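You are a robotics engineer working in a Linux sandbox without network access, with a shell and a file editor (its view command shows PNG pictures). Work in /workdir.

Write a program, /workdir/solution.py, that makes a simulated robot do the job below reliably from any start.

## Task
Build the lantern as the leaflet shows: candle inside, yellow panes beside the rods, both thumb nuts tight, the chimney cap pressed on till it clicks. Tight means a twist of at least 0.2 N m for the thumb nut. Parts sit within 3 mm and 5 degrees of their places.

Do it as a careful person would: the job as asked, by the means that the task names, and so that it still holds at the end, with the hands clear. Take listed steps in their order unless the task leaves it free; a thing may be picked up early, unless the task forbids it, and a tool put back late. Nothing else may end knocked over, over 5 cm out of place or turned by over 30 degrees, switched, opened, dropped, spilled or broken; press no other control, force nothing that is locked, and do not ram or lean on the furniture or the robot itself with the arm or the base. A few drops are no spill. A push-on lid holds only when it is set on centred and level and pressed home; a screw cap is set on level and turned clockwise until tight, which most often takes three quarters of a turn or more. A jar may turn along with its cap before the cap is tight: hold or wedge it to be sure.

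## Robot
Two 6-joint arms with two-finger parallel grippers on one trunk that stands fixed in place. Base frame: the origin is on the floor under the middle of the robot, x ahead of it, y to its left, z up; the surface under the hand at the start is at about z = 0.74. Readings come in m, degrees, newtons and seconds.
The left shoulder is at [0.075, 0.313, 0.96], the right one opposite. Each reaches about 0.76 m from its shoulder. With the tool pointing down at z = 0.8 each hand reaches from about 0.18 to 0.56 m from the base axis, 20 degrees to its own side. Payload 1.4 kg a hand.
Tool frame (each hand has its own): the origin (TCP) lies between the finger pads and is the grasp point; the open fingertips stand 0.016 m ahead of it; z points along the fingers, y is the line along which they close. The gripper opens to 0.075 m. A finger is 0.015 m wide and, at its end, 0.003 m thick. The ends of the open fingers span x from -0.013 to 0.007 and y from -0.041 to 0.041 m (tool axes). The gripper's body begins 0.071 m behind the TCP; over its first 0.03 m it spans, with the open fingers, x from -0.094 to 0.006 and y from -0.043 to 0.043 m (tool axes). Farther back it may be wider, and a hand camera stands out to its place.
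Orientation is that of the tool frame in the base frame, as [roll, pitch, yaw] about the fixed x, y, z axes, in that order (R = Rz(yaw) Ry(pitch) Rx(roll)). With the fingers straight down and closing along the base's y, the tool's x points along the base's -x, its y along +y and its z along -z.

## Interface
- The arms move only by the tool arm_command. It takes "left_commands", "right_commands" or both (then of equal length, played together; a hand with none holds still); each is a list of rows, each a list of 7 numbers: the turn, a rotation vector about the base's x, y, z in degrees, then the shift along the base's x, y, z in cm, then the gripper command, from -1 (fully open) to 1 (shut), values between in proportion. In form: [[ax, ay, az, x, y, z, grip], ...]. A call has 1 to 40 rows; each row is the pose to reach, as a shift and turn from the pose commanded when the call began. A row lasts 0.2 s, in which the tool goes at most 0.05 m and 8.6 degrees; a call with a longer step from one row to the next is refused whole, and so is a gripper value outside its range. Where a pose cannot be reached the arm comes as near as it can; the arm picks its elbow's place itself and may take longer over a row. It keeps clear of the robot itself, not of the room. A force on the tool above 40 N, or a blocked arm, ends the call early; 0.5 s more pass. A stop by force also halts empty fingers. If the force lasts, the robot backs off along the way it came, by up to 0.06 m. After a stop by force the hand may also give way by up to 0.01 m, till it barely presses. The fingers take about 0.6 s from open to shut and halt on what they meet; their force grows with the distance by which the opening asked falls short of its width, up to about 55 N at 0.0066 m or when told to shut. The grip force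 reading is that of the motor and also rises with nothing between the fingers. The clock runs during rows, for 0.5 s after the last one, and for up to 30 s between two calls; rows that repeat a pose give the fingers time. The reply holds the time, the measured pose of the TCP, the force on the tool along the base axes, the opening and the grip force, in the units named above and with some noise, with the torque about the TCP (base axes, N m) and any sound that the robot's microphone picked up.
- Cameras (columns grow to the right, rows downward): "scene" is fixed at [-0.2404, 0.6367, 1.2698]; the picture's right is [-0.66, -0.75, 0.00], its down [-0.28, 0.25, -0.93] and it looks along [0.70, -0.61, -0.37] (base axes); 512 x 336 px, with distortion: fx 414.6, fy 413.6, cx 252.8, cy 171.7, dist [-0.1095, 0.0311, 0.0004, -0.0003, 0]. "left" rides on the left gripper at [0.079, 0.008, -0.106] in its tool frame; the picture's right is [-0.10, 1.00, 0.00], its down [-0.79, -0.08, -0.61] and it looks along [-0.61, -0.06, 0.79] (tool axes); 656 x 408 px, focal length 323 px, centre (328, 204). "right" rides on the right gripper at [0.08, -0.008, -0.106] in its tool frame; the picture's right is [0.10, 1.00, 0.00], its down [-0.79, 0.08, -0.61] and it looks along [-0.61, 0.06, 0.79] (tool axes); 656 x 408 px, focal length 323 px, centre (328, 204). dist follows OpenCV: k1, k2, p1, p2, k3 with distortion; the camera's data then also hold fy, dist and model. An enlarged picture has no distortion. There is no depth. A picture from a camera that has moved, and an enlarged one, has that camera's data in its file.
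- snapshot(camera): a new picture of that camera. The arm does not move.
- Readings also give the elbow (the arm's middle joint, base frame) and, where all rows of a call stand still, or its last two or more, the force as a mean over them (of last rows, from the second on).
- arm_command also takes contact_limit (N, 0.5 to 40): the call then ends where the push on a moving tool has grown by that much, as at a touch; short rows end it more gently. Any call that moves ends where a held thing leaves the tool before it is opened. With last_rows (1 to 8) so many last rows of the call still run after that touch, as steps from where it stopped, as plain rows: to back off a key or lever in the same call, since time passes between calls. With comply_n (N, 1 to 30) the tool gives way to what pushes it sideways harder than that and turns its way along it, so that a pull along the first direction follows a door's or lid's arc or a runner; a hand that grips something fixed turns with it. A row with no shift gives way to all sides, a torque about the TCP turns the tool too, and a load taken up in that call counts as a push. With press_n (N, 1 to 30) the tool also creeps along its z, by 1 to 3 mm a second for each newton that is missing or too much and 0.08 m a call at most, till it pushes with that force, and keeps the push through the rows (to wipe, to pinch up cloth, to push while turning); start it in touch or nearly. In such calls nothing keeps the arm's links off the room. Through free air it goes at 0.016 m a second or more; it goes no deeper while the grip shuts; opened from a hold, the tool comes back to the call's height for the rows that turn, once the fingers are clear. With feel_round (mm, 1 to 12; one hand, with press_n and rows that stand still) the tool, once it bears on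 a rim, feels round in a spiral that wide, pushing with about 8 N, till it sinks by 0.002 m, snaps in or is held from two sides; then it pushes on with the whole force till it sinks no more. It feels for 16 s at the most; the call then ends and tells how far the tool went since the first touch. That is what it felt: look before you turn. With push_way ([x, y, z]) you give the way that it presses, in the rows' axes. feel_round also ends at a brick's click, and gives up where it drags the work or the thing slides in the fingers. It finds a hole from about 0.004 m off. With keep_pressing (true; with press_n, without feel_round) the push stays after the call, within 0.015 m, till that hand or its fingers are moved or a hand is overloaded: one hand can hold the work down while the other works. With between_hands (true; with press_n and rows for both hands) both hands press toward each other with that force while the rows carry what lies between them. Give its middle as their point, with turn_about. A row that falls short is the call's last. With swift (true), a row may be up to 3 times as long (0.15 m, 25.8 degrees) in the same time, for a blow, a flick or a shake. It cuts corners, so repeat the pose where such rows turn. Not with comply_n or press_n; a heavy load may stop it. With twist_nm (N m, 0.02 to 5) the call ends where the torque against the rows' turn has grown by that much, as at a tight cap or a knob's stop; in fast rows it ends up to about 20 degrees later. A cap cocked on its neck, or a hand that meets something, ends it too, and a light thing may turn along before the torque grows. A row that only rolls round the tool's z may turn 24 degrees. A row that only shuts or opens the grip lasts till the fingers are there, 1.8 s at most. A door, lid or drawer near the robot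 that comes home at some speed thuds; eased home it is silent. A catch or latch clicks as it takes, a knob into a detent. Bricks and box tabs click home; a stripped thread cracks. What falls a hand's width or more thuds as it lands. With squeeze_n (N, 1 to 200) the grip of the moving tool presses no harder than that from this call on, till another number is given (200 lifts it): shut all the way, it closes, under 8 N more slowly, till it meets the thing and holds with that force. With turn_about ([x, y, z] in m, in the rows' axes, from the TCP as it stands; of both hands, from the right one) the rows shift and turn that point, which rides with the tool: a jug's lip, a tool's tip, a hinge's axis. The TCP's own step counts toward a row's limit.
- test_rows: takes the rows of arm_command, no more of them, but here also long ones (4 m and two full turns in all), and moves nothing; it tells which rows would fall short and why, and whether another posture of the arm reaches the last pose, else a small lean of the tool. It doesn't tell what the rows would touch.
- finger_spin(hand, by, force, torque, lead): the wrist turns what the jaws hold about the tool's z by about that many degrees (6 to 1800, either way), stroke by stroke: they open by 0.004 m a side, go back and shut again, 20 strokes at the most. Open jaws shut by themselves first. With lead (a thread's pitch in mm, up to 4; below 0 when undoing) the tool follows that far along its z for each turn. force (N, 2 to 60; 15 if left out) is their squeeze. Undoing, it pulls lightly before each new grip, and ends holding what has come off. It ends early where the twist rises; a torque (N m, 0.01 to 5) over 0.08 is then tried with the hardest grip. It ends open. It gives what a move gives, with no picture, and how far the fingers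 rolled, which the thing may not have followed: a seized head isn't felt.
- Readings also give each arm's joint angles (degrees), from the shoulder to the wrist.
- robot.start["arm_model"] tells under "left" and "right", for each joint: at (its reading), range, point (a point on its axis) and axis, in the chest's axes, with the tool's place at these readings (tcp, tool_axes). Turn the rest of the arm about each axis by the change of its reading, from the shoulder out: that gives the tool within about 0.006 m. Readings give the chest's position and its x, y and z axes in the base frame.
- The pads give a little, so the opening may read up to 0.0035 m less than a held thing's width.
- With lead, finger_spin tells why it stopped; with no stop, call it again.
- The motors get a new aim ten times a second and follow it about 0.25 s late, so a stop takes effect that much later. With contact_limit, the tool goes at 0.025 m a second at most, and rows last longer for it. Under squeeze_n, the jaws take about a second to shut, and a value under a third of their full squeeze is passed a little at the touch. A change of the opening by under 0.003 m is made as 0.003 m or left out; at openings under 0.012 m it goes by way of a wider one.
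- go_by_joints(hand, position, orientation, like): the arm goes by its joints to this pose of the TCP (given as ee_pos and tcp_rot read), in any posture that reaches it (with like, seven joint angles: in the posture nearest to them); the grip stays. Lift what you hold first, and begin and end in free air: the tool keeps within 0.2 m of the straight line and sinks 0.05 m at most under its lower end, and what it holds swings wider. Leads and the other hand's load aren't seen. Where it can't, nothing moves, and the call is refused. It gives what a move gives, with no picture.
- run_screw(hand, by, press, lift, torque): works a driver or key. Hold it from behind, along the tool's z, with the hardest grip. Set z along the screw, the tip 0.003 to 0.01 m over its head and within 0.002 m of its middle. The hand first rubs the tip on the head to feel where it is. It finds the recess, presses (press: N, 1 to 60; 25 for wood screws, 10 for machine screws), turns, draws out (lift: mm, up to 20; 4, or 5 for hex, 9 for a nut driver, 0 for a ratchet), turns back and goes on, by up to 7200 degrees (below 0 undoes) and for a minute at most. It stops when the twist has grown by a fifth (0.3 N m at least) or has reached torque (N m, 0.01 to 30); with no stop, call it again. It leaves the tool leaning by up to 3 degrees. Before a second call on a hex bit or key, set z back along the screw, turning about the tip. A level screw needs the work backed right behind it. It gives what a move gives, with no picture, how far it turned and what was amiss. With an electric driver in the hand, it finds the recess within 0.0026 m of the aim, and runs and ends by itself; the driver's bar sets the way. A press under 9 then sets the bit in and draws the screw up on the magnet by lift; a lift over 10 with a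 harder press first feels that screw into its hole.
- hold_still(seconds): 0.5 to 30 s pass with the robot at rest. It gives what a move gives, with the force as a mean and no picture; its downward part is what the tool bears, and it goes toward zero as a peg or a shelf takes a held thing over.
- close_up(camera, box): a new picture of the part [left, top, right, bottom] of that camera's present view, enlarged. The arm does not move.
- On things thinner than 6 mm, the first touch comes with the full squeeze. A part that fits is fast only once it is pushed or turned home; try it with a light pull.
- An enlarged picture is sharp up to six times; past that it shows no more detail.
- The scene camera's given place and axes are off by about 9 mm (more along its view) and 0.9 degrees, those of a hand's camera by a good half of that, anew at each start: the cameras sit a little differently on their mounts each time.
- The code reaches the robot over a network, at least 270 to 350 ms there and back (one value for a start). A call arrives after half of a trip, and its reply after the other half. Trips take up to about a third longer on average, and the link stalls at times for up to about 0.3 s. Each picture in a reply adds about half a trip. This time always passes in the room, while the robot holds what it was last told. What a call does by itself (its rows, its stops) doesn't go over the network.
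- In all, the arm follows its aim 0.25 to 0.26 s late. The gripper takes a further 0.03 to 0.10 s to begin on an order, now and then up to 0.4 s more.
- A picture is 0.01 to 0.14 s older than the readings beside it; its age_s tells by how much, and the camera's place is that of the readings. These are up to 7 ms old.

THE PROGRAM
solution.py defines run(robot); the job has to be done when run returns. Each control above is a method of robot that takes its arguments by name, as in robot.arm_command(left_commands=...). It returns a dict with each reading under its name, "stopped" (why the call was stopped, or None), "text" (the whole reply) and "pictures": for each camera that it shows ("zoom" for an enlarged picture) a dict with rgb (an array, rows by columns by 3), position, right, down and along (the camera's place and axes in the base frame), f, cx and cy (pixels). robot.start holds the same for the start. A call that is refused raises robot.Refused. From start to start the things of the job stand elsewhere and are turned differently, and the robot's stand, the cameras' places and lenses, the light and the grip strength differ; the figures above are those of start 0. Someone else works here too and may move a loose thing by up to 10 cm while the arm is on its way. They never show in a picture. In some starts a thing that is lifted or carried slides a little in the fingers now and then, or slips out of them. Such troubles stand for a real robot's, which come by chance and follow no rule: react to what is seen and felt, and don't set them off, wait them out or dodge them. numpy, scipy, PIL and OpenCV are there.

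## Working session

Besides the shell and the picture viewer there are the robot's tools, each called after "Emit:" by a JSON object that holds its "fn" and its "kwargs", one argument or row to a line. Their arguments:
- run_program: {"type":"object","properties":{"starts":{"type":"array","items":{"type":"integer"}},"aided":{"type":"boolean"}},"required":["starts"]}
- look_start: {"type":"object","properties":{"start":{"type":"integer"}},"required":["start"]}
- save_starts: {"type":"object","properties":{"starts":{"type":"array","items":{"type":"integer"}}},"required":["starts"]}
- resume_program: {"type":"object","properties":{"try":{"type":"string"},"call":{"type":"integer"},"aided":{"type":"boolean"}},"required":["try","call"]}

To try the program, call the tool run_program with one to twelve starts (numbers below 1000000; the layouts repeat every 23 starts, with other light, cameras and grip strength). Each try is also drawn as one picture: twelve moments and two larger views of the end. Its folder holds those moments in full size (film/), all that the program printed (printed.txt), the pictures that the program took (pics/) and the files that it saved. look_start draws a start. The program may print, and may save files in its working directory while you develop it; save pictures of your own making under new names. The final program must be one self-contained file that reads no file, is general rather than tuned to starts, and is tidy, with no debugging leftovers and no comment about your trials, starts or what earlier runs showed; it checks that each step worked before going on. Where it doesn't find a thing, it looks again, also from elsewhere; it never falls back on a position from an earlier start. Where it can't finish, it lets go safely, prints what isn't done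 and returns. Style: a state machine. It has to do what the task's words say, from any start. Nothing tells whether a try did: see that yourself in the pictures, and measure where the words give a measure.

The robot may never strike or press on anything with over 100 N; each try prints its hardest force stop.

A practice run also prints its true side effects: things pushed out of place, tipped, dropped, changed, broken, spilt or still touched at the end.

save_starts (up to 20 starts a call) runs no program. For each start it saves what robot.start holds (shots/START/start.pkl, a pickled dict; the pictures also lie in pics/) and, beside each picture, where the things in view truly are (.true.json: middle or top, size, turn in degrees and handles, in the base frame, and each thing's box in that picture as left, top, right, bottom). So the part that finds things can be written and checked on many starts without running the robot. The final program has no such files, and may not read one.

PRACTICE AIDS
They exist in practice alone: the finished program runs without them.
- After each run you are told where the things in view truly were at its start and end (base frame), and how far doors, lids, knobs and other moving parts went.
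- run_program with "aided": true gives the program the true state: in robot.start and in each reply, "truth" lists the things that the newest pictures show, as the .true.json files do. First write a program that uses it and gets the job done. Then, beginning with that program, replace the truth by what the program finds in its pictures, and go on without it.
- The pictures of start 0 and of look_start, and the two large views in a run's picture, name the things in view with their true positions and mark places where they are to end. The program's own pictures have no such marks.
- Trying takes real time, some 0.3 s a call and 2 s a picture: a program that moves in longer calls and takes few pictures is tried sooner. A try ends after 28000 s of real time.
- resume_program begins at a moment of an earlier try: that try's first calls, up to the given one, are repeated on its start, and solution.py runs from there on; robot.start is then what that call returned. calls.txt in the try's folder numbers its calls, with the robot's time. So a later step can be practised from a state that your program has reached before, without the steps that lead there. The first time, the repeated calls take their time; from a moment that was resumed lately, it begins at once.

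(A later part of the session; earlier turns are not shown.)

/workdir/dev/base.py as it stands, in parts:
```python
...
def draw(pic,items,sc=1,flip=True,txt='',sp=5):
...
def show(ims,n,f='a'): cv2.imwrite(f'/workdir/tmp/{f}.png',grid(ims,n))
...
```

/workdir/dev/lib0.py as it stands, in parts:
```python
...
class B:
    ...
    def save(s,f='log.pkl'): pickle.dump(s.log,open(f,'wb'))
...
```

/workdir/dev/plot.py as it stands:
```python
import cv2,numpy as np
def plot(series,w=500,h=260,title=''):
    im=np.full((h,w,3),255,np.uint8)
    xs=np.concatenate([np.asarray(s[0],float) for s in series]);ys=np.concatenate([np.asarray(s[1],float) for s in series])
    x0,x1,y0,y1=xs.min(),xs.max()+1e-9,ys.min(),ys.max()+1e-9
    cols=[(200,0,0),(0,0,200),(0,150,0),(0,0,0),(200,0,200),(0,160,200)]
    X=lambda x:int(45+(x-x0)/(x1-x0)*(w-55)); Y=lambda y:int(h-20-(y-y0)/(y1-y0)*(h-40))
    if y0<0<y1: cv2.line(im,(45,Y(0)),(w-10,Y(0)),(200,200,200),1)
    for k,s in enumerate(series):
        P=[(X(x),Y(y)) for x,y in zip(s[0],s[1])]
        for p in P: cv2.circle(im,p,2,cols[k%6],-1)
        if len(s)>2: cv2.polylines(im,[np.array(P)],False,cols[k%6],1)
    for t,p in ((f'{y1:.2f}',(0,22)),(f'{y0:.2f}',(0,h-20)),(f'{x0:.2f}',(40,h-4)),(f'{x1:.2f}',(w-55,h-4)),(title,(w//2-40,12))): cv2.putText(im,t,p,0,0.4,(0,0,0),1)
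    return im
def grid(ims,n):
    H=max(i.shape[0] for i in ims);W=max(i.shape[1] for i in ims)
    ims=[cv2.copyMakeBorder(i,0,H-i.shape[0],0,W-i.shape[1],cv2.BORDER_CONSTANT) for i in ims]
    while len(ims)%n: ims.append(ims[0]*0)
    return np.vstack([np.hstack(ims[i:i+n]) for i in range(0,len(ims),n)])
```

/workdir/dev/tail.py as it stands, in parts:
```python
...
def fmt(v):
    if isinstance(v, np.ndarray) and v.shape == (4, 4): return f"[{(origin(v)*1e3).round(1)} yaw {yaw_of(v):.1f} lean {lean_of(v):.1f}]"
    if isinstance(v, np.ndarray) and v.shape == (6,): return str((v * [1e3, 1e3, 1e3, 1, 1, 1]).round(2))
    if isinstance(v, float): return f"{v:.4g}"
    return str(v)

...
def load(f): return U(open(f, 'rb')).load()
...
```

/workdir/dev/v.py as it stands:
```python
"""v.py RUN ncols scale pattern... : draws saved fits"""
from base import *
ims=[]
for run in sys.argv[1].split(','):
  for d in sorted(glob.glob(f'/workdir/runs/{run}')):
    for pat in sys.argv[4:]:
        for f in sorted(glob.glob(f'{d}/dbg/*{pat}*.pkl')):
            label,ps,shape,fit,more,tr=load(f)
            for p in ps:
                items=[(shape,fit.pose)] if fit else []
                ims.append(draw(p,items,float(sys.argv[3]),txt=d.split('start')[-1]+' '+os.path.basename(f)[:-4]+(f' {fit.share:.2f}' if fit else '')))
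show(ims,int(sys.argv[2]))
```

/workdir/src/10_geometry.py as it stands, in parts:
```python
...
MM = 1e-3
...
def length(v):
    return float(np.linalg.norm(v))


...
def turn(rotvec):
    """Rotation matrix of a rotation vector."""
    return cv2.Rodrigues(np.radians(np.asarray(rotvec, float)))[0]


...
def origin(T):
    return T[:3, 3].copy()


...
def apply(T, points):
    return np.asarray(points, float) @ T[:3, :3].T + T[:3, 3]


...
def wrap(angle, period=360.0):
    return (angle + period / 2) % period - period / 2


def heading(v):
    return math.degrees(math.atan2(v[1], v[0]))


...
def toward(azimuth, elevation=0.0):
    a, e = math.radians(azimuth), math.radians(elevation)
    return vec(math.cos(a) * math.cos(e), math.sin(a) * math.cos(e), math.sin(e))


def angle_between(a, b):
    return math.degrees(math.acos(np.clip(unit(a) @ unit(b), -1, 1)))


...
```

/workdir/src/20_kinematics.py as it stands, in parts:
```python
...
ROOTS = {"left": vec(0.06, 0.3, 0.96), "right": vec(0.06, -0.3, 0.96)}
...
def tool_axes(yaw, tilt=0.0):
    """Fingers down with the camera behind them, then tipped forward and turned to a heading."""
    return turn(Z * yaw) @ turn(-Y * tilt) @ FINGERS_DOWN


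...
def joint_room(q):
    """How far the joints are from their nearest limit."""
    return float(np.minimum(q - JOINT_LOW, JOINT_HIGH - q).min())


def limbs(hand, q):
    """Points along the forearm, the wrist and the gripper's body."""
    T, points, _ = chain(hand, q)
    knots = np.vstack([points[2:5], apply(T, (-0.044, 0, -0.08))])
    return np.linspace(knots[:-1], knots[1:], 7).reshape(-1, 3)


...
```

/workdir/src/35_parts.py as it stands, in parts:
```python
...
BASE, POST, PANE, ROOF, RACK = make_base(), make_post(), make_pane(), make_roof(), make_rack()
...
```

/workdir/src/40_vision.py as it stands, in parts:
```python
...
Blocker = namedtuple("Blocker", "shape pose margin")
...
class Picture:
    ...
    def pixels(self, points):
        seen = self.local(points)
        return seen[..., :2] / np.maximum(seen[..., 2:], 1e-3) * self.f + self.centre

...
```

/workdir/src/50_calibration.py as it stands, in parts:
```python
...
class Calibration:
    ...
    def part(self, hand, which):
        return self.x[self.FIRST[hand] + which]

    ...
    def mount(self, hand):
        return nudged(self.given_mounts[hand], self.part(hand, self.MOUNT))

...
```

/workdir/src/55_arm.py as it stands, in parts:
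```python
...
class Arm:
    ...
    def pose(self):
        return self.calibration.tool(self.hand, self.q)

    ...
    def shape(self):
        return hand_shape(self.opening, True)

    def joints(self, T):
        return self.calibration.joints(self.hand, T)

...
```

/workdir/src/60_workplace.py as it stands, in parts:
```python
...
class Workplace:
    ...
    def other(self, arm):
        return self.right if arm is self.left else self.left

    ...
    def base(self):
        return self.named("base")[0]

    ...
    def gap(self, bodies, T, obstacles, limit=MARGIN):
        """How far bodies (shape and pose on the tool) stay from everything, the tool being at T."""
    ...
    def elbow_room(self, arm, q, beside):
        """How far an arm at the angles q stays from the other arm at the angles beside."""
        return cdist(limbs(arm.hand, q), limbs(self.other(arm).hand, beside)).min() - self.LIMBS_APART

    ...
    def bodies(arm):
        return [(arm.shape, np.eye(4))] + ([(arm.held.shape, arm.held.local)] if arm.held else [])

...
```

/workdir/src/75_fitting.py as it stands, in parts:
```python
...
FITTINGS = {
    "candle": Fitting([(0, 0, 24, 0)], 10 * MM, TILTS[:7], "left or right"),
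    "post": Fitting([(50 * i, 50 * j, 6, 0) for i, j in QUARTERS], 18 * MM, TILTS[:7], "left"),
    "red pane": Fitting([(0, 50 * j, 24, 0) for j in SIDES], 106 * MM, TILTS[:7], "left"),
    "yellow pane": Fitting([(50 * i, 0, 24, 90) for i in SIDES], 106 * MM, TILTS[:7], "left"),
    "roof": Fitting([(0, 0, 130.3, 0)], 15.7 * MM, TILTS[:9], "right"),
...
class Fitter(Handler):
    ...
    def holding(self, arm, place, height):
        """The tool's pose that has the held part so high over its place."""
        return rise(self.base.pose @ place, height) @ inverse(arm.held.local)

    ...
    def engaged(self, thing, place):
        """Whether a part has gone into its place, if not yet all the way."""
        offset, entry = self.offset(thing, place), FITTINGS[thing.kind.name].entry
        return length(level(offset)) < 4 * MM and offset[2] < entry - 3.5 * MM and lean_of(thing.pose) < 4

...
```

Emit:
{"fn": "run_program", "kwargs": {
  "starts": [1,13],
  "aided": true
}}

```text
start 1: the program ran to its end; ended at 249 s after 100 calls; force stops 0; side effects: lamp nut is still touched; picture: runs/028_start1/film.png
truly, at the start (base frame, m): lantern base middle [0.475, 0.079, 0.813], turned -76.0 degrees; grooved post middle [0.577, 0.245, 0.812], turned -98.0 degrees; grooved post middle [0.532, 0.251, 0.812], turned -98.0 degrees; grooved post middle [0.486, 0.258, 0.812], turned -98.0 degrees; grooved post middle [0.441, 0.264, 0.812], turned -98.0 degrees; red glass pane middle [0.591, 0.35, 0.802], turned -98.0 degrees; red glass pane middle [0.545, 0.356, 0.802], turned -98.0 degrees; yellow glass pane middle [0.503, 0.363, 0.802], turned -98.0 degrees; yellow glass pane middle [0.457, 0.369, 0.802], turned -98.0 degrees; pillar candle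 middle [0.4, -0.108, 0.77], turned -123.0 degrees; lantern roof middle [0.632, -0.312, 0.781], turned -157.0 degrees; thumb nut middle [0.503, -0.176, 0.757], turned 30.0 degrees; thumb nut middle [0.491, -0.256, 0.757], turned 92.0 degrees; chimney cap middle [0.446, -0.32, 0.758], turned 8.0 degrees; teal t-shirt middle [0.503, 0.589, 0.772], its own corners (two of the hem, then the upper outer ends) [[0.424, 0.585, 0.741], [0.496, 0.593, 0.741], [0.552, 0.491, 0.741], [0.448, 0.666, 0.741]], the middle of its top edge [0.587, 0.566, 0.745], 20% lying open; square parts board middle [0.565, -0.227, 0.745], turned -88.0 degrees
truly, at the end (base frame, m): lantern base middle [0.278, -0.018, 0.813], turned -77.0 degrees; grooved post middle [0.577, 0.245, 0.812], turned -98.0 degrees; grooved post middle [0.532, 0.251, 0.812], turned -98.0 degrees; grooved post middle [0.486, 0.258, 0.812], turned -98.0 degrees; grooved post middle [0.441, 0.264, 0.812], turned -98.0 degrees; red glass pane middle [0.591, 0.35, 0.802], turned -98.0 degrees; red glass pane middle [0.545, 0.356, 0.802], turned -98.0 degrees; yellow glass pane middle [0.503, 0.363, 0.802], turned -98.0 degrees; yellow glass pane middle [0.457, 0.369, 0.802], turned -98.0 degrees; pillar candle middle [0.4, -0.108, 0.77], turned -123.0 degrees; lantern roof middle [0.277, -0.017, 0.901], turned -77.0 degrees; thumb nut middle [0.503, -0.176, 0.757], turned 30.0 degrees; thumb nut middle [0.492, -0.256, 0.791], turned 91.0 degrees; chimney cap middle [0.446, -0.32, 0.758], turned 8.0 degrees; square parts board middle [0.565, -0.227, 0.745], turned -88.0 degrees; striped cloth middle [0.477, -0.515, 0.761], its own corners [[0.583, -0.501, 0.753], [0.55, -0.593, 0.741], [0.472, -0.566, 0.788], [0.414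, -0.419, 0.741]], 25% lying open

start 13: the program ran to its end; ended at 1022 s after 447 calls; force stops 0; side effects: lamp cowl is still touched; picture: runs/028_start13/film.png
truly, at the start (base frame, m): lantern base middle [0.468, -0.032, 0.813], turned -92.0 degrees; grooved post middle [0.607, 0.132, 0.812], turned -98.0 degrees; grooved post middle [0.561, 0.138, 0.812], turned -98.0 degrees; grooved post middle [0.516, 0.145, 0.812], turned -98.0 degrees; grooved post middle [0.47, 0.151, 0.812], turned -98.0 degrees; red glass pane middle [0.62, 0.237, 0.802], turned -98.0 degrees; red glass pane middle [0.574, 0.244, 0.802], turned -98.0 degrees; yellow glass pane middle [0.532, 0.249, 0.802], turned -98.0 degrees; yellow glass pane middle [0.486, 0.256, 0.802], turned -98.0 degrees; pillar candle middle [0.504, -0.177, 0.77], turned 95.0 degrees; lantern roof middle [0.628, -0.333, 0.781], turned -73.0 degrees; thumb nut middle [0.441, -0.283, 0.749], turned -89.0 degrees; thumb nut middle [0.485, -0.337, 0.757], turned 90.0 degrees; chimney cap middle [0.467, -0.403, 0.762], turned 92.0 degrees; teal t-shirt middle [0.503, 0.489, 0.772], its own corners (two of the hem, then the upper outer ends) [[0.424, 0.485, 0.741], [0.496, 0.493, 0.741], [0.552, 0.391, 0.741], [0.448, 0.566, 0.741]], the middle of its top edge [0.587, 0.467, 0.745], 20% lying open; square parts board middle [0.56, -0.31, 0.745], turned -90.0 degrees
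truly, at the end (base frame, m): lantern base middle [0.278, -0.021, 0.813], turned -91.0 degrees; grooved post middle [0.607, 0.132, 0.812], turned -98.0 degrees; grooved post middle [0.561, 0.138, 0.812], turned -98.0 degrees; grooved post middle [0.516, 0.145, 0.812], turned -98.0 degrees; grooved post middle [0.47, 0.151, 0.812], turned -98.0 degrees; red glass pane middle [0.62, 0.237, 0.802], turned -98.0 degrees; red glass pane middle [0.574, 0.244, 0.802], turned -98.0 degrees; yellow glass pane middle [0.532, 0.249, 0.802], turned -98.0 degrees; yellow glass pane middle [0.486, 0.256, 0.802], turned -98.0 degrees; pillar candle middle [0.504, -0.177, 0.77], turned 95.0 degrees; lantern roof middle [0.279, -0.022, 0.901], turned -91.0 degrees; thumb nut middle [0.28, 0.059, 0.882], turned -117.0 degrees; thumb nut middle [0.276, -0.101, 0.882], turned 103.0 degrees; chimney cap middle [0.279, -0.022, 0.936], turned 120.0 degrees; pane stand middle [0.548, 0.207, 0.757], turned -98.0 degrees; square parts board middle [0.56, -0.31, 0.745], turned -90.0 degrees
```

```bash
cd /workdir; W=220 ./s 028_start1/ 'fetch nut' | grep -v 'poised\|n 0 ' | head -30; W=250 ./s 028_start13 'fetch nut' | grep -v 'poised\|n 0 \| stroke ' | sed -E 's/\[\[([^]]*)\] yaw [^]]*\] \[[^]]*\]/[\1]/' | cut -c1-190 | head -130
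```

```text
## /workdir/runs/028_start1/calls.txt
## /workdir/runs/028_start1/ck
## /workdir/runs/028_start1/dbg
## /workdir/runs/028_start1/film
## /workdir/runs/028_start1/film.png
## /workdir/runs/028_start1/pics
## /workdir/runs/028_start1/printed.txt
## /workdir/runs/028_start1/replies.txt
## /workdir/runs/028_start1/solution.py
## /workdir/runs/028_start1/trace.txt
## /workdir/runs/028_start13
89 t209 ===== fetch nut
91 t221 refresh nut share 0.89 n 142 [449.9 -285.2 743.4]
94 t229 shut 0.02 [0.31 0.75 -0.51 -0.05 0.07 -0.01]
99 t242 observe nut share 0.97 n 71 [285.7 57.6 902.7] vs truth [-0.5 0.2 0.2] tilt 3 
103 t260 lowered [0.70 0.11 6.26 ] [-0.03, -0.29, -0.54, 0.54, -0.08, 0.16]
105 t260 observe nut share 0.99 n 71 [284.3 58.8 880. ] vs truth [0.4 0.4 -0.4] tilt 0 
105 t260 ===== tighten 
167 t418 step 7 0.07 0.02 [282.6 58.7 893.4] [([0.28, 0.05, 0.88], -124.0), ([0.27, -0.02, 0.81], -91.0)]
169 t420 step 28 0.11 0.02 [282.7 59. 893.6] [([0.28, 0.05, 0.88], -145.0), ([0.27, -0.02, 0.81], -91.0)]
171 t423 step 49 0.12 0.02 [283.1 58.6 893.9] [([0.28, 0.05, 0.88], -165.0), ([0.27, -0.02, 0.81], -91.0)]
173 t425 step 70 0.05 0.02 [283.4 58. 893.7] [([0.28, 0.05, 0.88], 173.0), ([0.27, -0.02, 0.81], -91.0)]
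175 t427 step 91 0.06 0.02 [284. 58.4 893.6] [([0.28, 0.05, 0.88], 153.0), ([0.27, -0.02, 0.81], -91.0)]
177 t429 step 112 0.11 0.02 [283.6 58.4 893.6] [([0.28, 0.05, 0.88], 132.0), ([0.27, -0.02, 0.81], -91.0)]
179 t431 step 133 0.05 0.02 [284.1 58. 893.8] [([0.28, 0.05, 0.88], 111.0), ([0.27, -0.02, 0.81], -91.0)]
181 t434 step 154 0.12 0.02 [284.1 58.5 893.4] [([0.28, 0.05, 0.88], 90.0), ([0.27, -0.02, 0.81], -91.0)]
187 t445 step 7 0.12 0.02 [282.2 59.1 894.9] [([0.28, 0.05, 0.88], 68.0), ([0.27, -0.02, 0.81], -91.0)]
189 t447 step 28 0.07 0.02 [283.7 59.2 894.7] [([0.28, 0.05, 0.88], 47.0), ([0.27, -0.02, 0.81], -91.0)]
191 t449 step 49 0.11 0.02 [283.4 59.2 894.2] [([0.28, 0.05, 0.88], 26.0), ([0.27, -0.02, 0.81], -91.0)]
193 t451 step 70 0.11 0.02 [283.7 59.1 894.7] [([0.28, 0.05, 0.88], 4.0), ([0.27, -0.02, 0.81], -91.0)]
195 t453 step 91 0.14 0.02 [284.3 58.8 894.7] [([0.28, 0.05, 0.88], -17.0), ([0.27, -0.02, 0.81], -91.0)]
197 t455 step 112 0.09 0.02 [284.5 58.8 894.8] [([0.28, 0.05, 0.88], -39.0), ([0.27, -0.02, 0.81], -91.0)]
199 t457 step 133 0.08 0.02 [285. 58.1 894.4] [([0.28, 0.05, 0.88], -61.0), ([0.27, -0.02, 0.81], -91.0)]
201 t460 step 154 0.19 0.02 [286.2 57.4 894.2] [([0.28, 0.05, 0.88], -88.0), ([0.27, -0.02, 0.81], -91.0)]
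207 t471 step 7 0.43 0.02 [283.5 58.5 894.5] [([0.28, 0.05, 0.88], -105.0), ([0.27, -0.02, 0.81], -91.0)]
213 t480 step 7 0.53 0.02 [283. 59.2 893.8] [([0.28, 0.05, 0.88], -117.0), ([0.27, -0.02, 0.81], -91.0)]
216 t485 ===== find 
222 t505 ===== find 
226 t514 seen_at nut share 0.98 n 251 [284.3 57.8 873.7] 0.90
226 t514 ===== fetch nut
228 t522 refresh nut share 0.92 n 139 [491.5 -340. 751.4]
231 t530 shut 0.02 [0.21 0.75 0.22 -0.01 0.02 -0.11]
236 t542 observe nut share 1.00 n 48 [280.6 -102.5 897.9] vs truth [0.4 0.1 0.4] tilt 1 
238 t549 lowered [0.64 -0.24 5.72] [0.04, 0.14, -1.0, 1.19, -0.28, -0.04]
240 t549 observe nut share 1.00 n 44 [281. -101.4 880.4] vs truth [-0.2 0.3 -0.1] tilt 0 
240 t549 ===== tighten 
307 t721 step 7 0.11 0.02 [280.1 -102.1 895. ] [([0.27, -0.10, 0.88], -73.0), ([0.27, -0.02, 0.81], -91.0)]
309 t723 step 28 0.09 0.02 [280. -102.5 895.1] [([0.27, -0.10, 0.88], -94.0), ([0.27, -0.02, 0.81], -91.0)]
311 t726 step 49 0.11 0.02 [280.2 -103.2 895.1] [([0.27, -0.10, 0.88], -115.0), ([0.27, -0.02, 0.81], -91.0)]
313 t728 step 70 0.13 0.02 [279.6 -103. 895.1] [([0.27, -0.10, 0.88], -136.0), ([0.27, -0.02, 0.81], -91.0)]
315 t730 step 91 0.07 0.02 [280. -102.6 895.1] [([0.27, -0.10, 0.88], -157.0), ([0.27, -0.02, 0.81], -91.0)]
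317 t732 step 112 0.08 0.02 [279.9 -102.2 894.8] [([0.27, -0.10, 0.88], -178.0), ([0.27, -0.02, 0.81], -91.0)]
319 t734 step 133 0.1 0.02 [279.5 -101.4 894.6] [([0.27, -0.10, 0.88], 161.0), ([0.27, -0.02, 0.81], -91.0)]
321 t736 step 154 0.13 0.02 [279.9 -101.4 894.7] [([0.27, -0.10, 0.88], 140.0), ([0.27, -0.02, 0.81], -91.0)]
327 t748 step 7 0.11 0.02 [279.6 -99.4 894.5] [([0.27, -0.10, 0.88], 132.0), ([0.27, -0.02, 0.81], -91.0)]
329 t750 step 28 0.52 0.02 [280.7 -99.4 894.8] [([0.27, -0.10, 0.88], 114.0), ([0.27, -0.02, 0.81], -91.0)]
335 t760 step 7 0.64 0.02 [279.7 -100.8 894.6] [([0.27, -0.10, 0.88], 103.0), ([0.27, -0.02, 0.81], -91.0)]
338 t765 ===== find 
344 t784 ===== find 
348 t792 seen_at nut share 0.96 n 254 [281.1 -101.9 874.7] 0.89
348 t792 ===== fetch cap
350 t800 refresh cap share 0.86 n 128 [472.7 -406.2 754.4]
353 t808 shut 0.03 [0.02 -0.16 -1.21 0.05 0.02 -0.05]
358 t821 observe cap share 0.95 n 81 [281.7 -21.6 946.7] vs truth [-0. 0.5 1.7] tilt 1 
362 t835 lowered [0.62 0.89 12.92] [-0.03, -0.37, -1.93, 1.81, 0.06, 0.04]
364 t835 observe cap share 0.94 n 82 [281.7 -20.8 933.9] vs truth [-0.3 0.3 0.9] tilt 1 
368 t846 lowered [0.27 -0.73 6.53] [-0.05, -0.3, -0.56, 0.71, -0.14, -0.03]
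370 t846 observe cap share 0.94 n 85 [282.5 -22.8 926.7] vs truth [0.4 0.5 1.7] tilt 1 
370 t846 ===== press 
371 t850 press 6 0.00 [282.9 -24.4 948. ] 0.03
372 t851 press 9 0.00 [282.8 -24.7 947.5] 0.03
373 t853 press 12 0.00 [282.4 -24.7 947. ] 0.03
374 t854 press 15 0.00 [282.6 -25.2 946.5] 0.03
375 t856 press 18 0.00 [[282.5 -24.6 945.1] yaw -166.3 lean 179.0] snap [1.1, 2.2, 17.5] 0.03
378 t861 ===== find 
382 t872 ===== find 
386 t882 seen_at cap share 0.82 n 252 [282.9 -23.3 925.1] 0.96
386 t882 ===== fetch cap
389 t893 refresh cap share 0.93 n 129 [282.8 -23.5 925.7]
392 t900 shut 0.03 [-0.19 -0.28 -1.07 0.04 0.05 0.04]
393 t901 TROUBLE insert no place for the left arm to look from
393 t901 ===== recover 
396 t911 ===== find 
400 t918 seen_at cap share 0.82 n 256 [282.8 -23. 925.3] 0.95
400 t918 ===== fetch cap
402 t925 refresh cap share 0.92 n 129 [282.2 -23.2 925.8]
405 t933 shut 0.03 [-0.67 -1.46 0.17 0.29 -0.12 -0.13]
406 t934 TROUBLE insert no place for the left arm to look from
406 t934 ===== recover 
409 t942 ===== find 
413 t949 seen_at cap share 0.82 n 254 [283.5 -23.4 925.2] 0.95
413 t949 ===== fetch cap
415 t956 refresh cap share 0.94 n 129 [282.2 -23.3 925.6]
418 t964 shut 0.03 [-0.75 -1.24 0.87 0.36 -0.1 -0.24]
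419 t965 TROUBLE insert no place for the left arm to look from
419 t965 ===== recover 
422 t974 ===== find 
426 t980 seen_at cap share 0.88 n 256 [283. -23.9 926.2] 0.88
426 t980 ===== fetch cap
428 t987 refresh cap share 0.93 n 127 [282.9 -23.5 926.5]
431 t994 shut 0.03 [0.9 -0.4 0.8 -0. 0.13 -0.02]
435 t1002 observe cap share 0.80 n 74 [282.8 -23.2 925. ] vs truth [-0.1 0.2 0.9] tilt 0 
435 t1002 ===== press 
436 t1005 press 6 0.00 [281.9 -25.2 943.6] 0.03
437 t1007 press 9 0.00 [281.8 -25. 943.1] 0.03
438 t1008 press 12 0.00 [282.2 -25.2 942.8] 0.03
439 t1010 press 15 0.00 [281.2 -24.6 942.2] 0.03
440 t1011 press 18 0.00 [282.1 -25.2 941.8] 0.03
441 t1013 press 21 0.00 [282.1 -25.2 941.3] 0.03
442 t1014 press 24 0.00 [281.4 -25.5 940.1] 0.03
443 t1016 press 27 0.00 [280.6 -26.4 939. ] 0.03
444 t1017 press 30 0.00 [280.6 -26.5 936.4] 0.03
445 t1019 press 33 0.01 [280.7 -27. 931.5] 0.03
446 t1020 press 36 0.01 [280.7 -26.8 930.5] 0.03
447 t1022 press 39 0.01 [280.5 -27. 930. ] 0.03
447 t1022 TROUBLE press the cap does not click
447 t1022 ===== recover 
447 t1022 ENDawk: fatal: cannot open file `/workdir/runs/028_start1/calls.txt/trace.txt' for reading: Not a directory
awk: fatal: cannot open file `/workdir/runs/028_start1/ck/trace.txt' for reading: No such file or directory
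awk: fatal: cannot open file `/workdir/runs/028_start1/dbg/trace.txt' for reading: No such file or directory
awk: fatal: cannot open file `/workdir/runs/028_start1/film/trace.txt' for reading: No such file or directory
awk: fatal: cannot open file `/workdir/runs/028_start1/film.png/trace.txt' for reading: Not a directory
awk: fatal: cannot open file `/workdir/runs/028_start1/pics/trace.txt' for reading: No such file or directory
awk: fatal: cannot open file `/workdir/runs/028_start1/printed.txt/trace.txt' for reading: Not a directory
awk: fatal: cannot open file `/workdir/runs/028_start1/replies.txt/trace.txt' for reading: Not a directory
awk: fatal: cannot open file `/workdir/runs/028_start1/solution.py/trace.txt' for reading: Not a directory
awk: fatal: cannot open file `/workdir/runs/028_start1/trace.txt/trace.txt' for reading: Not a directory
```

```bash
cd /workdir && sed -i 's#for d in /workdir/runs/$1\*; do#for d in /workdir/runs/$1*; do [ -d $d ] || continue;#' s; ls runs/028_start13/dbg | tail -22 | tr '\n' ' '; python3 dev/v.py '028_start13' 2 0.7 386_seen_at 435_observe; tail -12 runs/028_start1/trace.txt | cut -c1-250; cat runs/028_start1/printed.txt | head -5 | cut -c1-200
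```

```text
357_anchor.pkl 358_anchor.pkl 358_observe_cap.pkl 363_anchor.pkl 364_anchor.pkl 364_observe_cap.pkl 369_anchor.pkl 370_anchor.pkl 370_observe_cap.pkl 380_anchor.pkl 382_anchor.pkl 386_seen_at_cap.pkl 389_refresh_cap.pkl 400_seen_at_cap.pkl 402_refresh_cap.pkl 413_seen_at_cap.pkl 415_refresh_cap.pkl 426_seen_at_cap.pkl 428_refresh_cap.pkl 434_anchor.pkl 435_anchor.pkl 435_observe_cap.pkl 100 t249 ===== insert 
100 t249 TROUBLE insert no place for the left arm to look from
100 t249 ===== recover 
100 t249 ===== find 
100 t249 ===== insert 
100 t249 TROUBLE insert no place for the left arm to look from
100 t249 ===== recover 
100 t249 ===== find 
100 t249 ===== insert 
100 t249 TROUBLE insert no place for the left arm to look from
100 t249 ===== recover 
100 t249 END
insert: no place for the left arm to look from
insert: no place for the left arm to look from
insert: no place for the left arm to look from
insert: no place for the left arm to look from
                                                                                                                                                                                                        
```

View /workdir/tmp/a.png

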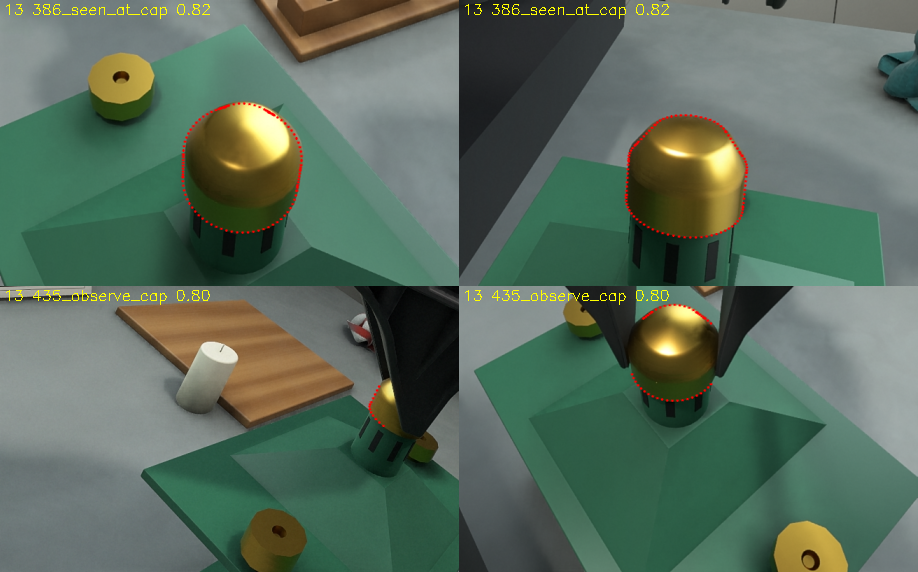

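```bash
cd /workdir && python3 -c "
from PIL import Image
im=Image.open('runs/028_start13/film.png'); w,h=im.size; im.crop((0,600,w,h)).save('tmp/a.png')"; cat shots/0/pics/*right*.true.json | python3 -c "
import json,sys
d=json.load(sys.stdin)
for t in (d if isinstance(d,list) else d.get('things',d)):
    if 'cap' in str(t) or 'roof' in str(t): print(t)
" | cut -c1-700; cat dev/fitroof.py | head -40
```

```text
{'name': 'lantern roof', 'centre': [0.603, -0.239, 0.781], 'size': [0.188, 0.134, 0.062], 'yaw': -95.0, 'tilt': 0, 'foot_top_z': [0.75, 0.812], 'box': [158, 226, 300, 311]}
{'name': 'chimney cap', 'centre': [0.479, -0.353, 0.757], 'size': [0.034, 0.034, 0.024], 'yaw': 7.0, 'tilt': 22, 'foot_top_z': [0.739, 0.776], 'box': [112, 179, 146, 209]}
from base import *
def make(key,**p):
    s=Shape().stack([(p['a'],p['b'],0),(p['a'],p['b'],p['t'])]).stack([(p['pa'],p['pb'],p['t']),(p['top'],p['top'],p['h1'])])
    s.lathe([(p['r1'],p['h1']),(p['r1'],p['h2'])]); s.lathe([(p['r2'],p['h2']),(p['r2'],p['h3']-3),(p['r3'],p['h3'])],rims=(0,2))
    s.circle(4,p['t'],(80,0)).circle(4,p['t'],(-80,0))
    return Shape().add(BASE,np.eye(4)).add(s.scaled(MM),flat_pose(p['x'+key]*MM,p['y'+key]*MM,p['z']*MM,p['w'+key]))
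P=dict(a=94,b=67,t=3.4,pa=48,pb=56.2,top=17,h1=27.5,r1=15,h2=49.6,r2=11.3,r3=10.3,h3=62,z=130)
views=[]
for key,run,lo in (('0','026_start0',95),('2','024_start2',345)):
    P.update({'x'+key:0,'y'+key:0,'w'+key:0})
    for f in sorted(glob.glob(f'/workdir/runs/{run}/dbg/*_anchor.pkl')):
        if int(f.split('/')[-1][:3])<lo: continue
        _,ps,shape,fit,more,tr=load(f)
        if fit.count>100: views.append([[(ps[0],key)],fit.pose,ps[0].blockers+([Blocker(POST,fit.pose@pose((.05*i,.05*j,.006)),0.001) for i,j in QUARTERS] if key=='2' else [])])
print(len(views))
bundle(make,P,views,reaches=(6,4,3,2))
bundle(make,dict(P,z=130),views,fixed=('z',),reaches=(4,3,2))
```

View /workdir/tmp/a.png

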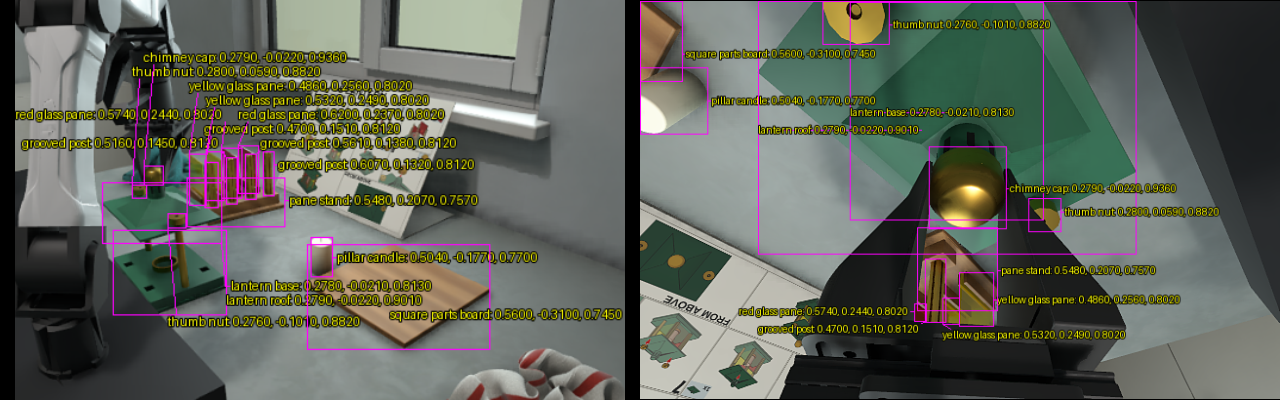

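```bash
cd /workdir && cat dev/v.py | head -30; sed -n 1,40p dev/base.py
```

```text
"""v.py RUN ncols scale pattern... : draws saved fits"""
from base import *
ims=[]
for run in sys.argv[1].split(','):
  for d in sorted(glob.glob(f'/workdir/runs/{run}')):
    for pat in sys.argv[4:]:
        for f in sorted(glob.glob(f'{d}/dbg/*{pat}*.pkl')):
            label,ps,shape,fit,more,tr=load(f)
            for p in ps:
                items=[(shape,fit.pose)] if fit else []
                ims.append(draw(p,items,float(sys.argv[3]),txt=d.split('start')[-1]+' '+os.path.basename(f)[:-4]+(f' {fit.share:.2f}' if fit else '')))
show(ims,int(sys.argv[2]))
import glob,pickle,json,sys,os,time
for _f in sorted(glob.glob('/workdir/src/*.py')): exec(compile(open(_f).read(),_f,'exec'))
sys.path.insert(0,'/workdir/dev')
from plot import plot,grid
np.set_printoptions(precision=4,suppress=True,linewidth=200)
def campose(p): return pose(p['position'],Rotation.from_matrix(np.c_[p['right'],p['down'],p['along']]).as_matrix())
def loadpic(run,k):
    f=glob.glob(f'/workdir/runs/{run}/pics/{k:03d}_*.png')[0]
    d=json.load(open(f[:-4]+'.json')); d['rgb']=cv2.imread(f)[:,:,::-1].copy(); return d
def pic(run,k,slack=.002):
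    d=loadpic(run,k); return Picture(d,campose(d),slack)
def draw(pic,items,sc=1,flip=True,txt='',sp=5):
    im=cv2.resize(pic.rgb[:,:,::-1],None,fx=sc,fy=sc,interpolation=cv2.INTER_CUBIC if sc>=1 else cv2.INTER_AREA)
    cols=[(0,0,255),(255,0,255),(255,128,0),(255,255,255),(0,255,255)]
    for i,it in enumerate(items):
        shape,T=it[:2]; P,W=facing_edges(pic,shape,T,sp/min(sc,1))
        U=pic.pixels(apply(T,P))
        for u in U[pic.shows(U)]: 
            v=(u+0.5)*sc-0.5
            cv2.circle(im,(int(round(v[0]*16)),int(round(v[1]*16))),10,cols[i%5],-1,cv2.LINE_AA,4)
    if flip: im=im[::-1,::-1].copy()
    cv2.putText(im,txt,(3,14),0,0.5,(0,255,255),1)
    return im
def show(ims,n,f='a'): cv2.imwrite(f'/workdir/tmp/{f}.png',grid(ims,n))
def bundle(make,params,views,fixed=(),reaches=(10,6,4,3,2),prior=None,psd=1.0):
    """views: list of [[(picture,key,offset)],T,blockers]; make(key,**params) (mm); fits parameters and poses"""
    names=[k for k in params if k not in fixed]; p0=dict(params)
    for reach in reaches:
        cache={}
        def shp(key,k=None,e=0):
            if (key,k,e) not in cache: cache[key,k,e]=make(key,**({**params,k:params[k]+e} if k else params))
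            return cache[key,k,e]
        data=[]
        for vi,(pics,T,others) in enumerate(views):
            for pic,key in pics:
                sh=shp(key); eye=apply(inverse(T),pic.eye); sp=6*length(sh.middle-eye)/pic.f
                P,W=sh.samples(eye,sp); px,n=edge_pixels(pic,T,P,W)
                keep=pic.shows(px)&~sh.hides(eye,2*P-eye if sh.smooth else P,-0.12e-3)&(np.abs((W*unit(P-eye)).sum(1))<.985)
                for o in others:
                    bk=inverse(o.pose); keep&=~o.shape.hides(apply(bk,pic.eye),apply(bk@T,P),o.margin)
```

```bash
cd /workdir/dev && cat > x2.py <<'E'
from base import *
def crop(p,c,r,items=()):
    u=p.pixels(c); s=r*p.f/length(c-p.eye); sc=180/s
    im=draw(p,items,sc,flip=False,sp=14); v=((u+.5)*sc).astype(int)
    im=cv2.copyMakeBorder(im,200,200,200,200,0)
    im=im[v[1]+20:v[1]+380,v[0]+20:v[0]+380][::-1,::-1].copy()
    return np.clip((im/255.)**0.6*255,0,255).astype(np.uint8)
ims=[]
l,ps,sh,fit,m,tr=load('/workdir/runs/028_start13/dbg/386_seen_at_cap.pkl'); c=origin(fit.pose)
l2,ps2,sh2,fit2,m,tr=load('/workdir/runs/028_start13/dbg/382_anchor.pkl'); B=fit2.pose
R=B@pose((0,0,.1303))
ims+=[crop(ps[1],c,.028),crop(ps[1],c,.028,[(ROOF,R)])]
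for f in ('357_anchor','369_anchor','434_anchor','380_anchor'):
    l,p,s,ft,m,tr=load(f'/workdir/runs/028_start13/dbg/{f}.pkl'); ims.append(crop(p[0],c,.028))
show(ims,3)
E
python3 x2.py
```

```text
(no output)
```

View /workdir/tmp/a.png

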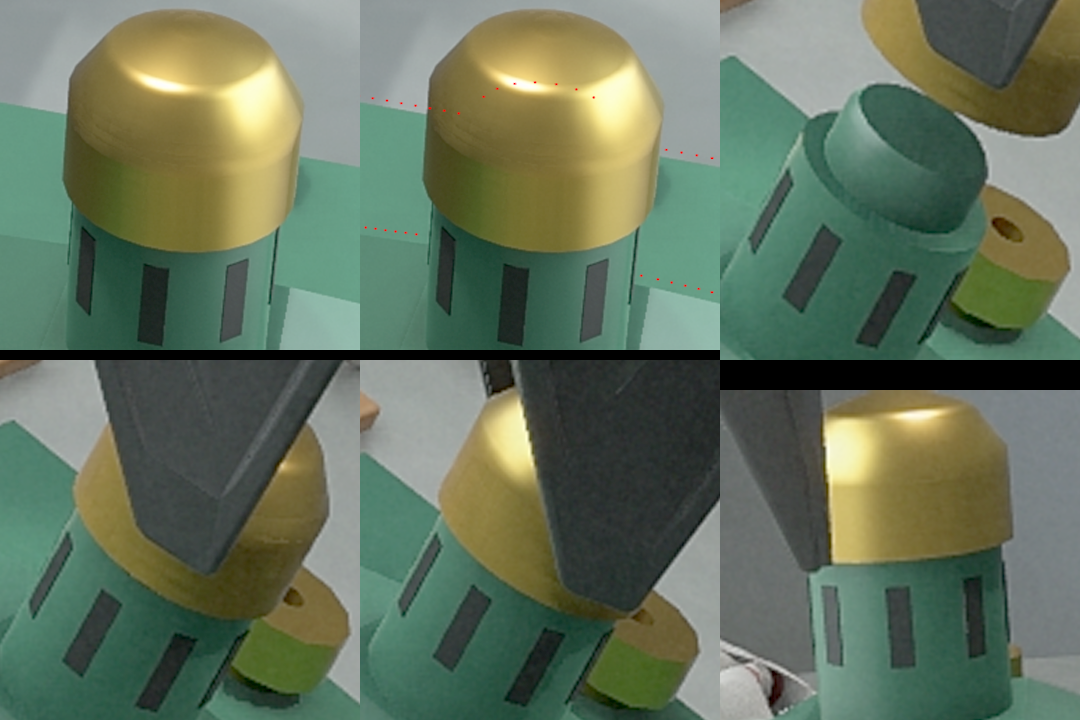

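```bash
cd /workdir/dev && cat f4.py | head -50; sed -n 40,80p base.py; sed -n 1,80p tail.py
```

```text
from lay import *
for n in map(int,sys.argv[1:]):
    w=world(n,Job); t0=time.time(); w.things.pop(0)
    w.calibration.place_base(w.way_to_work()[-1]); out=[]
    for name in ['candle']+['post']*4+['red pane']*2+['yellow pane']*2+['roof','nut','nut','cap']:
        if name=='red pane': w.rack.put(flat_pose(RACK_NEAR,w.rack.pose[1,3],TABLE,yaw_of(w.rack.pose)))
        f=FITTINGS[name]; arms=[a for a in w.arms if a.hand in f.hands]
        place=max(w.open_places(name), key=lambda T: length(apply(w.base.pose, origin(T)) - ROOTS[arms[-1].hand]))
        thing=sorted(w.loose(name), key=lambda thing: thing.centre[0])[0]
        p=w.plan(thing,w.base.pose@place,arms,f.tilts,f.entry+LIFT/2)
        if p:
            arm=p.arm; arm.q=arm.goal=arm.joints(rise(thing.pose@p.grip,LIFT)); arm.opening=thing.kind.width*MM
            thing.parent,thing.local,arm.held=arm,inverse(p.grip),thing; pl=inverse(w.base.pose)@p.end
            T=w.holding(arm,pl,f.entry+.014); t1=time.time()
            try:
                V=w.watching(arm,pl,T); o=w.other(arm); eye=origin(V@w.calibration.mount(o.hand)); s=origin(T@thing.local)-eye
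                r0=w.route(arm,T); o.q=o.goal=o.joints(V); r=w.route(arm,T); q0=arm.q; arm.q=arm.goal=arm.joints(T); o.q=o.goal=o.joints(pose((0.29, ROOTS[o.hand][1], 1.04), tool_axes(0, 20))); r2=w.route(o,V); o.q=o.goal=o.joints(V); g=w.gap(w.bodies(arm),T,[w.other_hand(arm)],0.05)
                print(n,name,arm.hand,f"own {heading(-T[:3,0]):.0f} view az {heading(s):.0f} el {90-angle_between(s,-Z):.0f} d {length(s):.2f} q",o.q.round(0),'routes',r0 and len(r0),r and len(r),r2 and len(r2),f'gap {g*1e3:.0f}',f"{time.time()-t1:.1f}s")
            except Trouble as e: print(n,name,e)
            arm.held=None
            for a in w.arms: a.q=a.goal=a.joints(pose((0.29, ROOTS[a.hand][1], 1.04), tool_axes(0, 20)))
        thing.parent,thing.local,thing.fitted=w.base,place,True
                    bk=inverse(o.pose); keep&=~o.shape.hides(apply(bk,pic.eye),apply(bk@T,P),o.margin)
                if not keep.any(): continue
                px,n=px[keep],n[keep]; off,_=pic.edges_near(px,n,reach)
                off=np.take_along_axis(off,np.abs(off).argmin(1)[:,None],1)[:,0]
                m=EdgeMatch.__new__(EdgeMatch); m.picture,m.points,m.normals=pic,P[keep],n
                Jp=m.rates(T); Js=[]
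                for k in names:
                    for e in (1e-4,-1e-4):
                        P2,_=shp(key,k,e).samples(eye,sp)
                        if len(P2)==len(P): break
                    Js.append(((pic.pixels(apply(T,P2[keep]))-px)*n).sum(1)/e if len(P2)==len(P) else 0*off)
                ok=np.abs(off)<1e3; data.append((vi,np.c_[Jp,np.array(Js).T][ok],off[ok]))
        nv=6*len(views); x=np.zeros(nv+len(names))
        for it in range(8):
            H=np.diag(np.r_[np.tile(1/np.square(prior[1]) if prior else [1e4]*3+[0.1]*3,len(views)),[1/psd**2]*len(names)]); b=np.zeros(len(x))
            if prior: b[:nv]=np.diag(H)[:nv]*np.concatenate([step_between(v[1],t) for v,t in zip(views,prior[0])])
            R=[]
            for vi,J,r in data:
                ix=np.r_[6*vi:6*vi+6,nv:len(x)]; e=r-J@x[ix]; R.append(e)
                w=1/(1+(e/max(0.6,reach*0.25))**2)**2; H[np.ix_(ix,ix)]+=J.T@(J*w[:,None]); b[ix]+=J.T@(w*r)
            x=np.linalg.solve(H,b)
        for vi,v in enumerate(views): v[1]=nudged(v[1],x[6*vi:6*vi+6])
        for k,d in zip(names,x[nv:]): params[k]+=d
    sd=np.sqrt(np.diag(np.linalg.inv(H)))[nv:]
    print('median resid %.2f'%np.median(np.abs(np.concatenate(R))),' '.join(f'{k}={params[k]:.2f}({s:.2f})' for k,s in zip(names,sd)))
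    return params
exec(compile(open('/workdir/dev/tail.py').read().replace("json.load(open('/workdir/dev/config.json'))","{}"),'tail','exec'))
def rundir(r):
    g=sorted(glob.glob(f'/workdir/runs/{r}*')); return g[-1]


# ---------------------------------------------------------------- development only
import pickle, os, json, time, sys, io
np.set_printoptions(precision=4, suppress=True, linewidth=200)
CONFIG = json.load(open('/workdir/dev/config.json'))
DEV = {}

class Wrap:
    def __init__(s, r):
        s.r, s.start, s.calls, s.Refused, s.truth, s.last = r, r.start, 0, r.Refused, r.start.get('truth'), r.start
        s.t = r.start.get('t', 0)
    def __getattr__(s, name):
        if name.startswith('__'): raise AttributeError(name)
        def call(**kw):
            s.calls += 1
            rep = getattr(s.r, name)(**kw)
            if 't' in rep: s.t = rep['t']; s.last = rep
            if rep.get('truth'): s.truth = rep['truth']
            with open('replies.txt', 'a') as f:
                f.write(f"#{s.calls} {name} " + str({k: (len(v) if k.endswith('commands') else v) for k, v in kw.items()}) + ' ' + ' | '.join(
                    l for l in rep['text'].split('\n') if not any(w in l for w in ('elbow', 'chest', 'allow a turn'))) [:900] + '\n')
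            return rep
        return call

class Quiet(tuple):
    def __str__(s): return ""

def fmt(v):
    if isinstance(v, np.ndarray) and v.shape == (4, 4): return f"[{(origin(v)*1e3).round(1)} yaw {yaw_of(v):.1f} lean {lean_of(v):.1f}]"
    if isinstance(v, np.ndarray) and v.shape == (6,): return str((v * [1e3, 1e3, 1e3, 1, 1, 1]).round(2))
    if isinstance(v, float): return f"{v:.4g}"
    return str(v)

def say(*a):
    r = DEV['robot']
    with open('trace.txt', 'a') as f: f.write(f"{r.calls} t{r.t:.0f} " + ' '.join(fmt(v) for v in a) + '\n')

class P(pickle.Pickler):
    def persistent_id(s, o):
        if isinstance(o, Wrap): return 'robot'
        if isinstance(o, Kind): return 'kind:' + o.name
        if isinstance(o, (Shape, type)) or (callable(o) and getattr(o, '__module__', None) == __name__ and not hasattr(o, '__self__')):
            for k, v in globals().items():
                if v is o: return 'g:' + k
        return None
class U(pickle.Unpickler):
    def persistent_load(s, k):
        return DEV.get('robot') if k == 'robot' else KINDS[k[5:]] if k.startswith('kind:') else globals()[k[2:]]
def dump(o, f):
    with open(f, 'wb') as h: P(h).dump(o)
def load(f): return U(open(f, 'rb')).load()
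Picture.__getstate__ = lambda s: dict(data=dict(rgb=cv2.imencode('.png', s.rgb)[1], f=s.f, cx=s.centre[0] + .5, cy=s.centre[1] + .5), place=s.place, slack=s.slack,
                                      blockers=s.blockers, clear=cv2.imencode('.png', s.clear)[1], tag=getattr(s, 'tag', None))
def _set(s, d):
    d['data']['rgb'] = cv2.imdecode(d['data']['rgb'], 1); s.__init__(d['data'], d['place'], d['slack'])
    s.blockers, s.clear, s.tag = d['blockers'], cv2.imdecode(d['clear'], 0), d['tag']
Picture.__setstate__ = _set
Shape.__getstate__ = lambda s: {k: getattr(s, k) for k in ('lines', 'circles', 'cones', 'solids', 'smooth')}
Shape.smooth = False

def note(label, pictures, shape, fit, *more):
    if 'robot' not in DEV: return
    n = DEV['robot'].calls
    say(label, *((f"share {fit.share:.2f} n {fit.count}", fit.pose) if fit else ('none',)), *more)
    os.makedirs('dbg', exist_ok=True)
    dump((label, pictures, shape, fit, more, DEV['robot'].truth), f"dbg/{n:03d}_{label.replace(' ', '_')}.pkl")

def checkpoint(job, name):
    os.makedirs('ck', exist_ok=True)
    dump(job, f"ck/{DEV['robot'].calls}.pkl"); say('=====', name)

def truth(name): return [t for t in DEV['robot'].truth or [] if name in t['name']]
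```

```bash
cd /workdir/dev && cat > x3.py <<'E'
from base import *
import collections
class FR:
    calls=0;t=0
for f in ('028_start1/ck/100','028_start13/ck/393'):
    w=load(f'/workdir/runs/{f}.pkl'); w.setbacks=0
    arm=w.part.parent; o=w.other(arm); thing=w.part
    T=arm.pose if w.engaged(thing,w.place) else w.holding(arm,w.place,FITTINGS[thing.kind.name].entry+.014)
    print(f,arm.hand,fmt(T),arm.joints(T).round(0), limbs(arm.hand,arm.joints(T))[::7].round(3), limbs(arm.hand,arm.joints(T))[-1])
    beside=[T,w.holding(arm,w.place,0)]
    points=apply(T@thing.local,thing.shape.skin); target=points.mean(0); mount=w.calibration.mount(o.hand)
    handy = heading(w.base.centre - ROOTS[o.hand]); azimuth = handy + np.clip(wrap(heading(T[:3, 1]) - handy, 180), -30, 30)
    obstacles=[*w.obstacles(o.held), *(Blocker(arm.shape, B, 15 * MM) for B in beside)]
    c=collections.Counter(); rows=[]
    for tb,steep,st,roll in itertools.product(range(-120, 121, 15), range(22, 90, 8), (0.8, 1, 1.2, 1.45, 1.75), range(-70, 71, 35)):
        sight=toward(azimuth+tb,-steep); eye=target-sight*.27*st
        R = turn(sight * roll) @ tool_axes(heading(sight), angle_between(sight, -Z) - w.CLEAR_SIGHT); V=pose(eye - R @ origin(mount), R); q=o.joints(V)
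        if joint_room(q)<=5: c['joint']+=1; continue
        er=min(w.elbow_room(o,q,arm.joints(B)) for B in beside); g=w.gap(w.bodies(o),V,obstacles,.03)
        rows.append((er,g,azimuth+tb,steep,st,roll,*q))
    print(c,len(rows)); print(np.array(sorted(rows,reverse=True)[:8]).round(3))
E
python3 x3.py
```

```text
028_start1/ck/100 right [[266.2  61.  920.6] yaw -46.6 lean 180.0] [67. 35. 72. 72.  1. 66.] [[ 0.128 -0.143  1.177]
 [ 0.228  0.089  1.141]
 [ 0.228  0.092  1.034]] [0.2275 0.093  1.0054]
Counter({'joint': 3549}) 276
[[  0.039  -0.002 -69.66   22.      1.    -70.      7.878   2.522 121.972  73.315 -63.408 -30.238]
 [  0.027  -0.002 -69.66   30.      1.    -70.      2.499  -0.698 117.084  72.467 -56.97  -17.35 ]
 [  0.02   -0.006 -84.66   22.      0.8   -70.     -6.256  19.646 106.246  73.447 -63.335 -32.078]
 [  0.014  -0.007 -69.66   38.      1.    -70.     -3.402  -0.957 110.67   73.799 -50.023  -6.98 ]
 [  0.013  -0.011 -84.66   30.      0.8   -70.     -9.876  16.959 103.236  72.287 -56.709 -21.882]
 [  0.009   0.002 -84.66   22.      1.    -35.     -3.104   0.089 109.992  78.935 -54.07  -58.163]
 [  0.007  -0.016 -69.66   22.      0.8   -70.     -2.859   1.851 126.955  48.622 -64.77   -7.502]
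 [  0.005  -0.017 -84.66   38.      0.8   -70.    -13.911  16.22   98.81   73.371 -49.8   -13.663]]
028_start13/ck/393 right [[283.  -23.3 946. ] yaw -76.3 lean 179.4] [59. 22. 86. 68.  2. 44.] [[ 0.121 -0.2    1.205]
 [ 0.252  0.018  1.165]
 [ 0.256  0.027  1.059]] [0.257  0.0295 1.0305]
Counter({'joint': 3492}) 333
[[  0.052   0.028 -70.421  22.      1.2   -70.     -2.545  -4.064 117.167  65.74  -63.721 -11.285]
 [  0.038   0.021 -70.421  30.      1.2   -70.     -7.977  -3.57  108.111  69.585 -56.124  -1.901]
 [  0.028   0.025 -85.421  22.      1.2   -35.    -11.733   2.37   96.966  78.725 -53.498 -46.838]
 [  0.023  -0.014 -85.421  22.      1.    -70.    -13.225  19.007  95.826  72.28  -63.755 -20.692]
 [  0.023   0.008 -70.421  38.      1.2   -70.    -13.759  -0.164  97.171  75.147 -48.586   5.781]
 [  0.017   0.024 -70.421  22.      1.2   -35.    -14.218 -18.618 116.021  59.75  -49.434 -19.972]
 [  0.012  -0.01  -70.421  22.      1.    -70.    -12.252  -2.888 121.752  41.9   -62.007   8.987]
 [  0.012   0.01  -55.421  38.      1.2   -70.    -17.181 -19.412 114.322  59.568 -42.981  30.65 ]]
```

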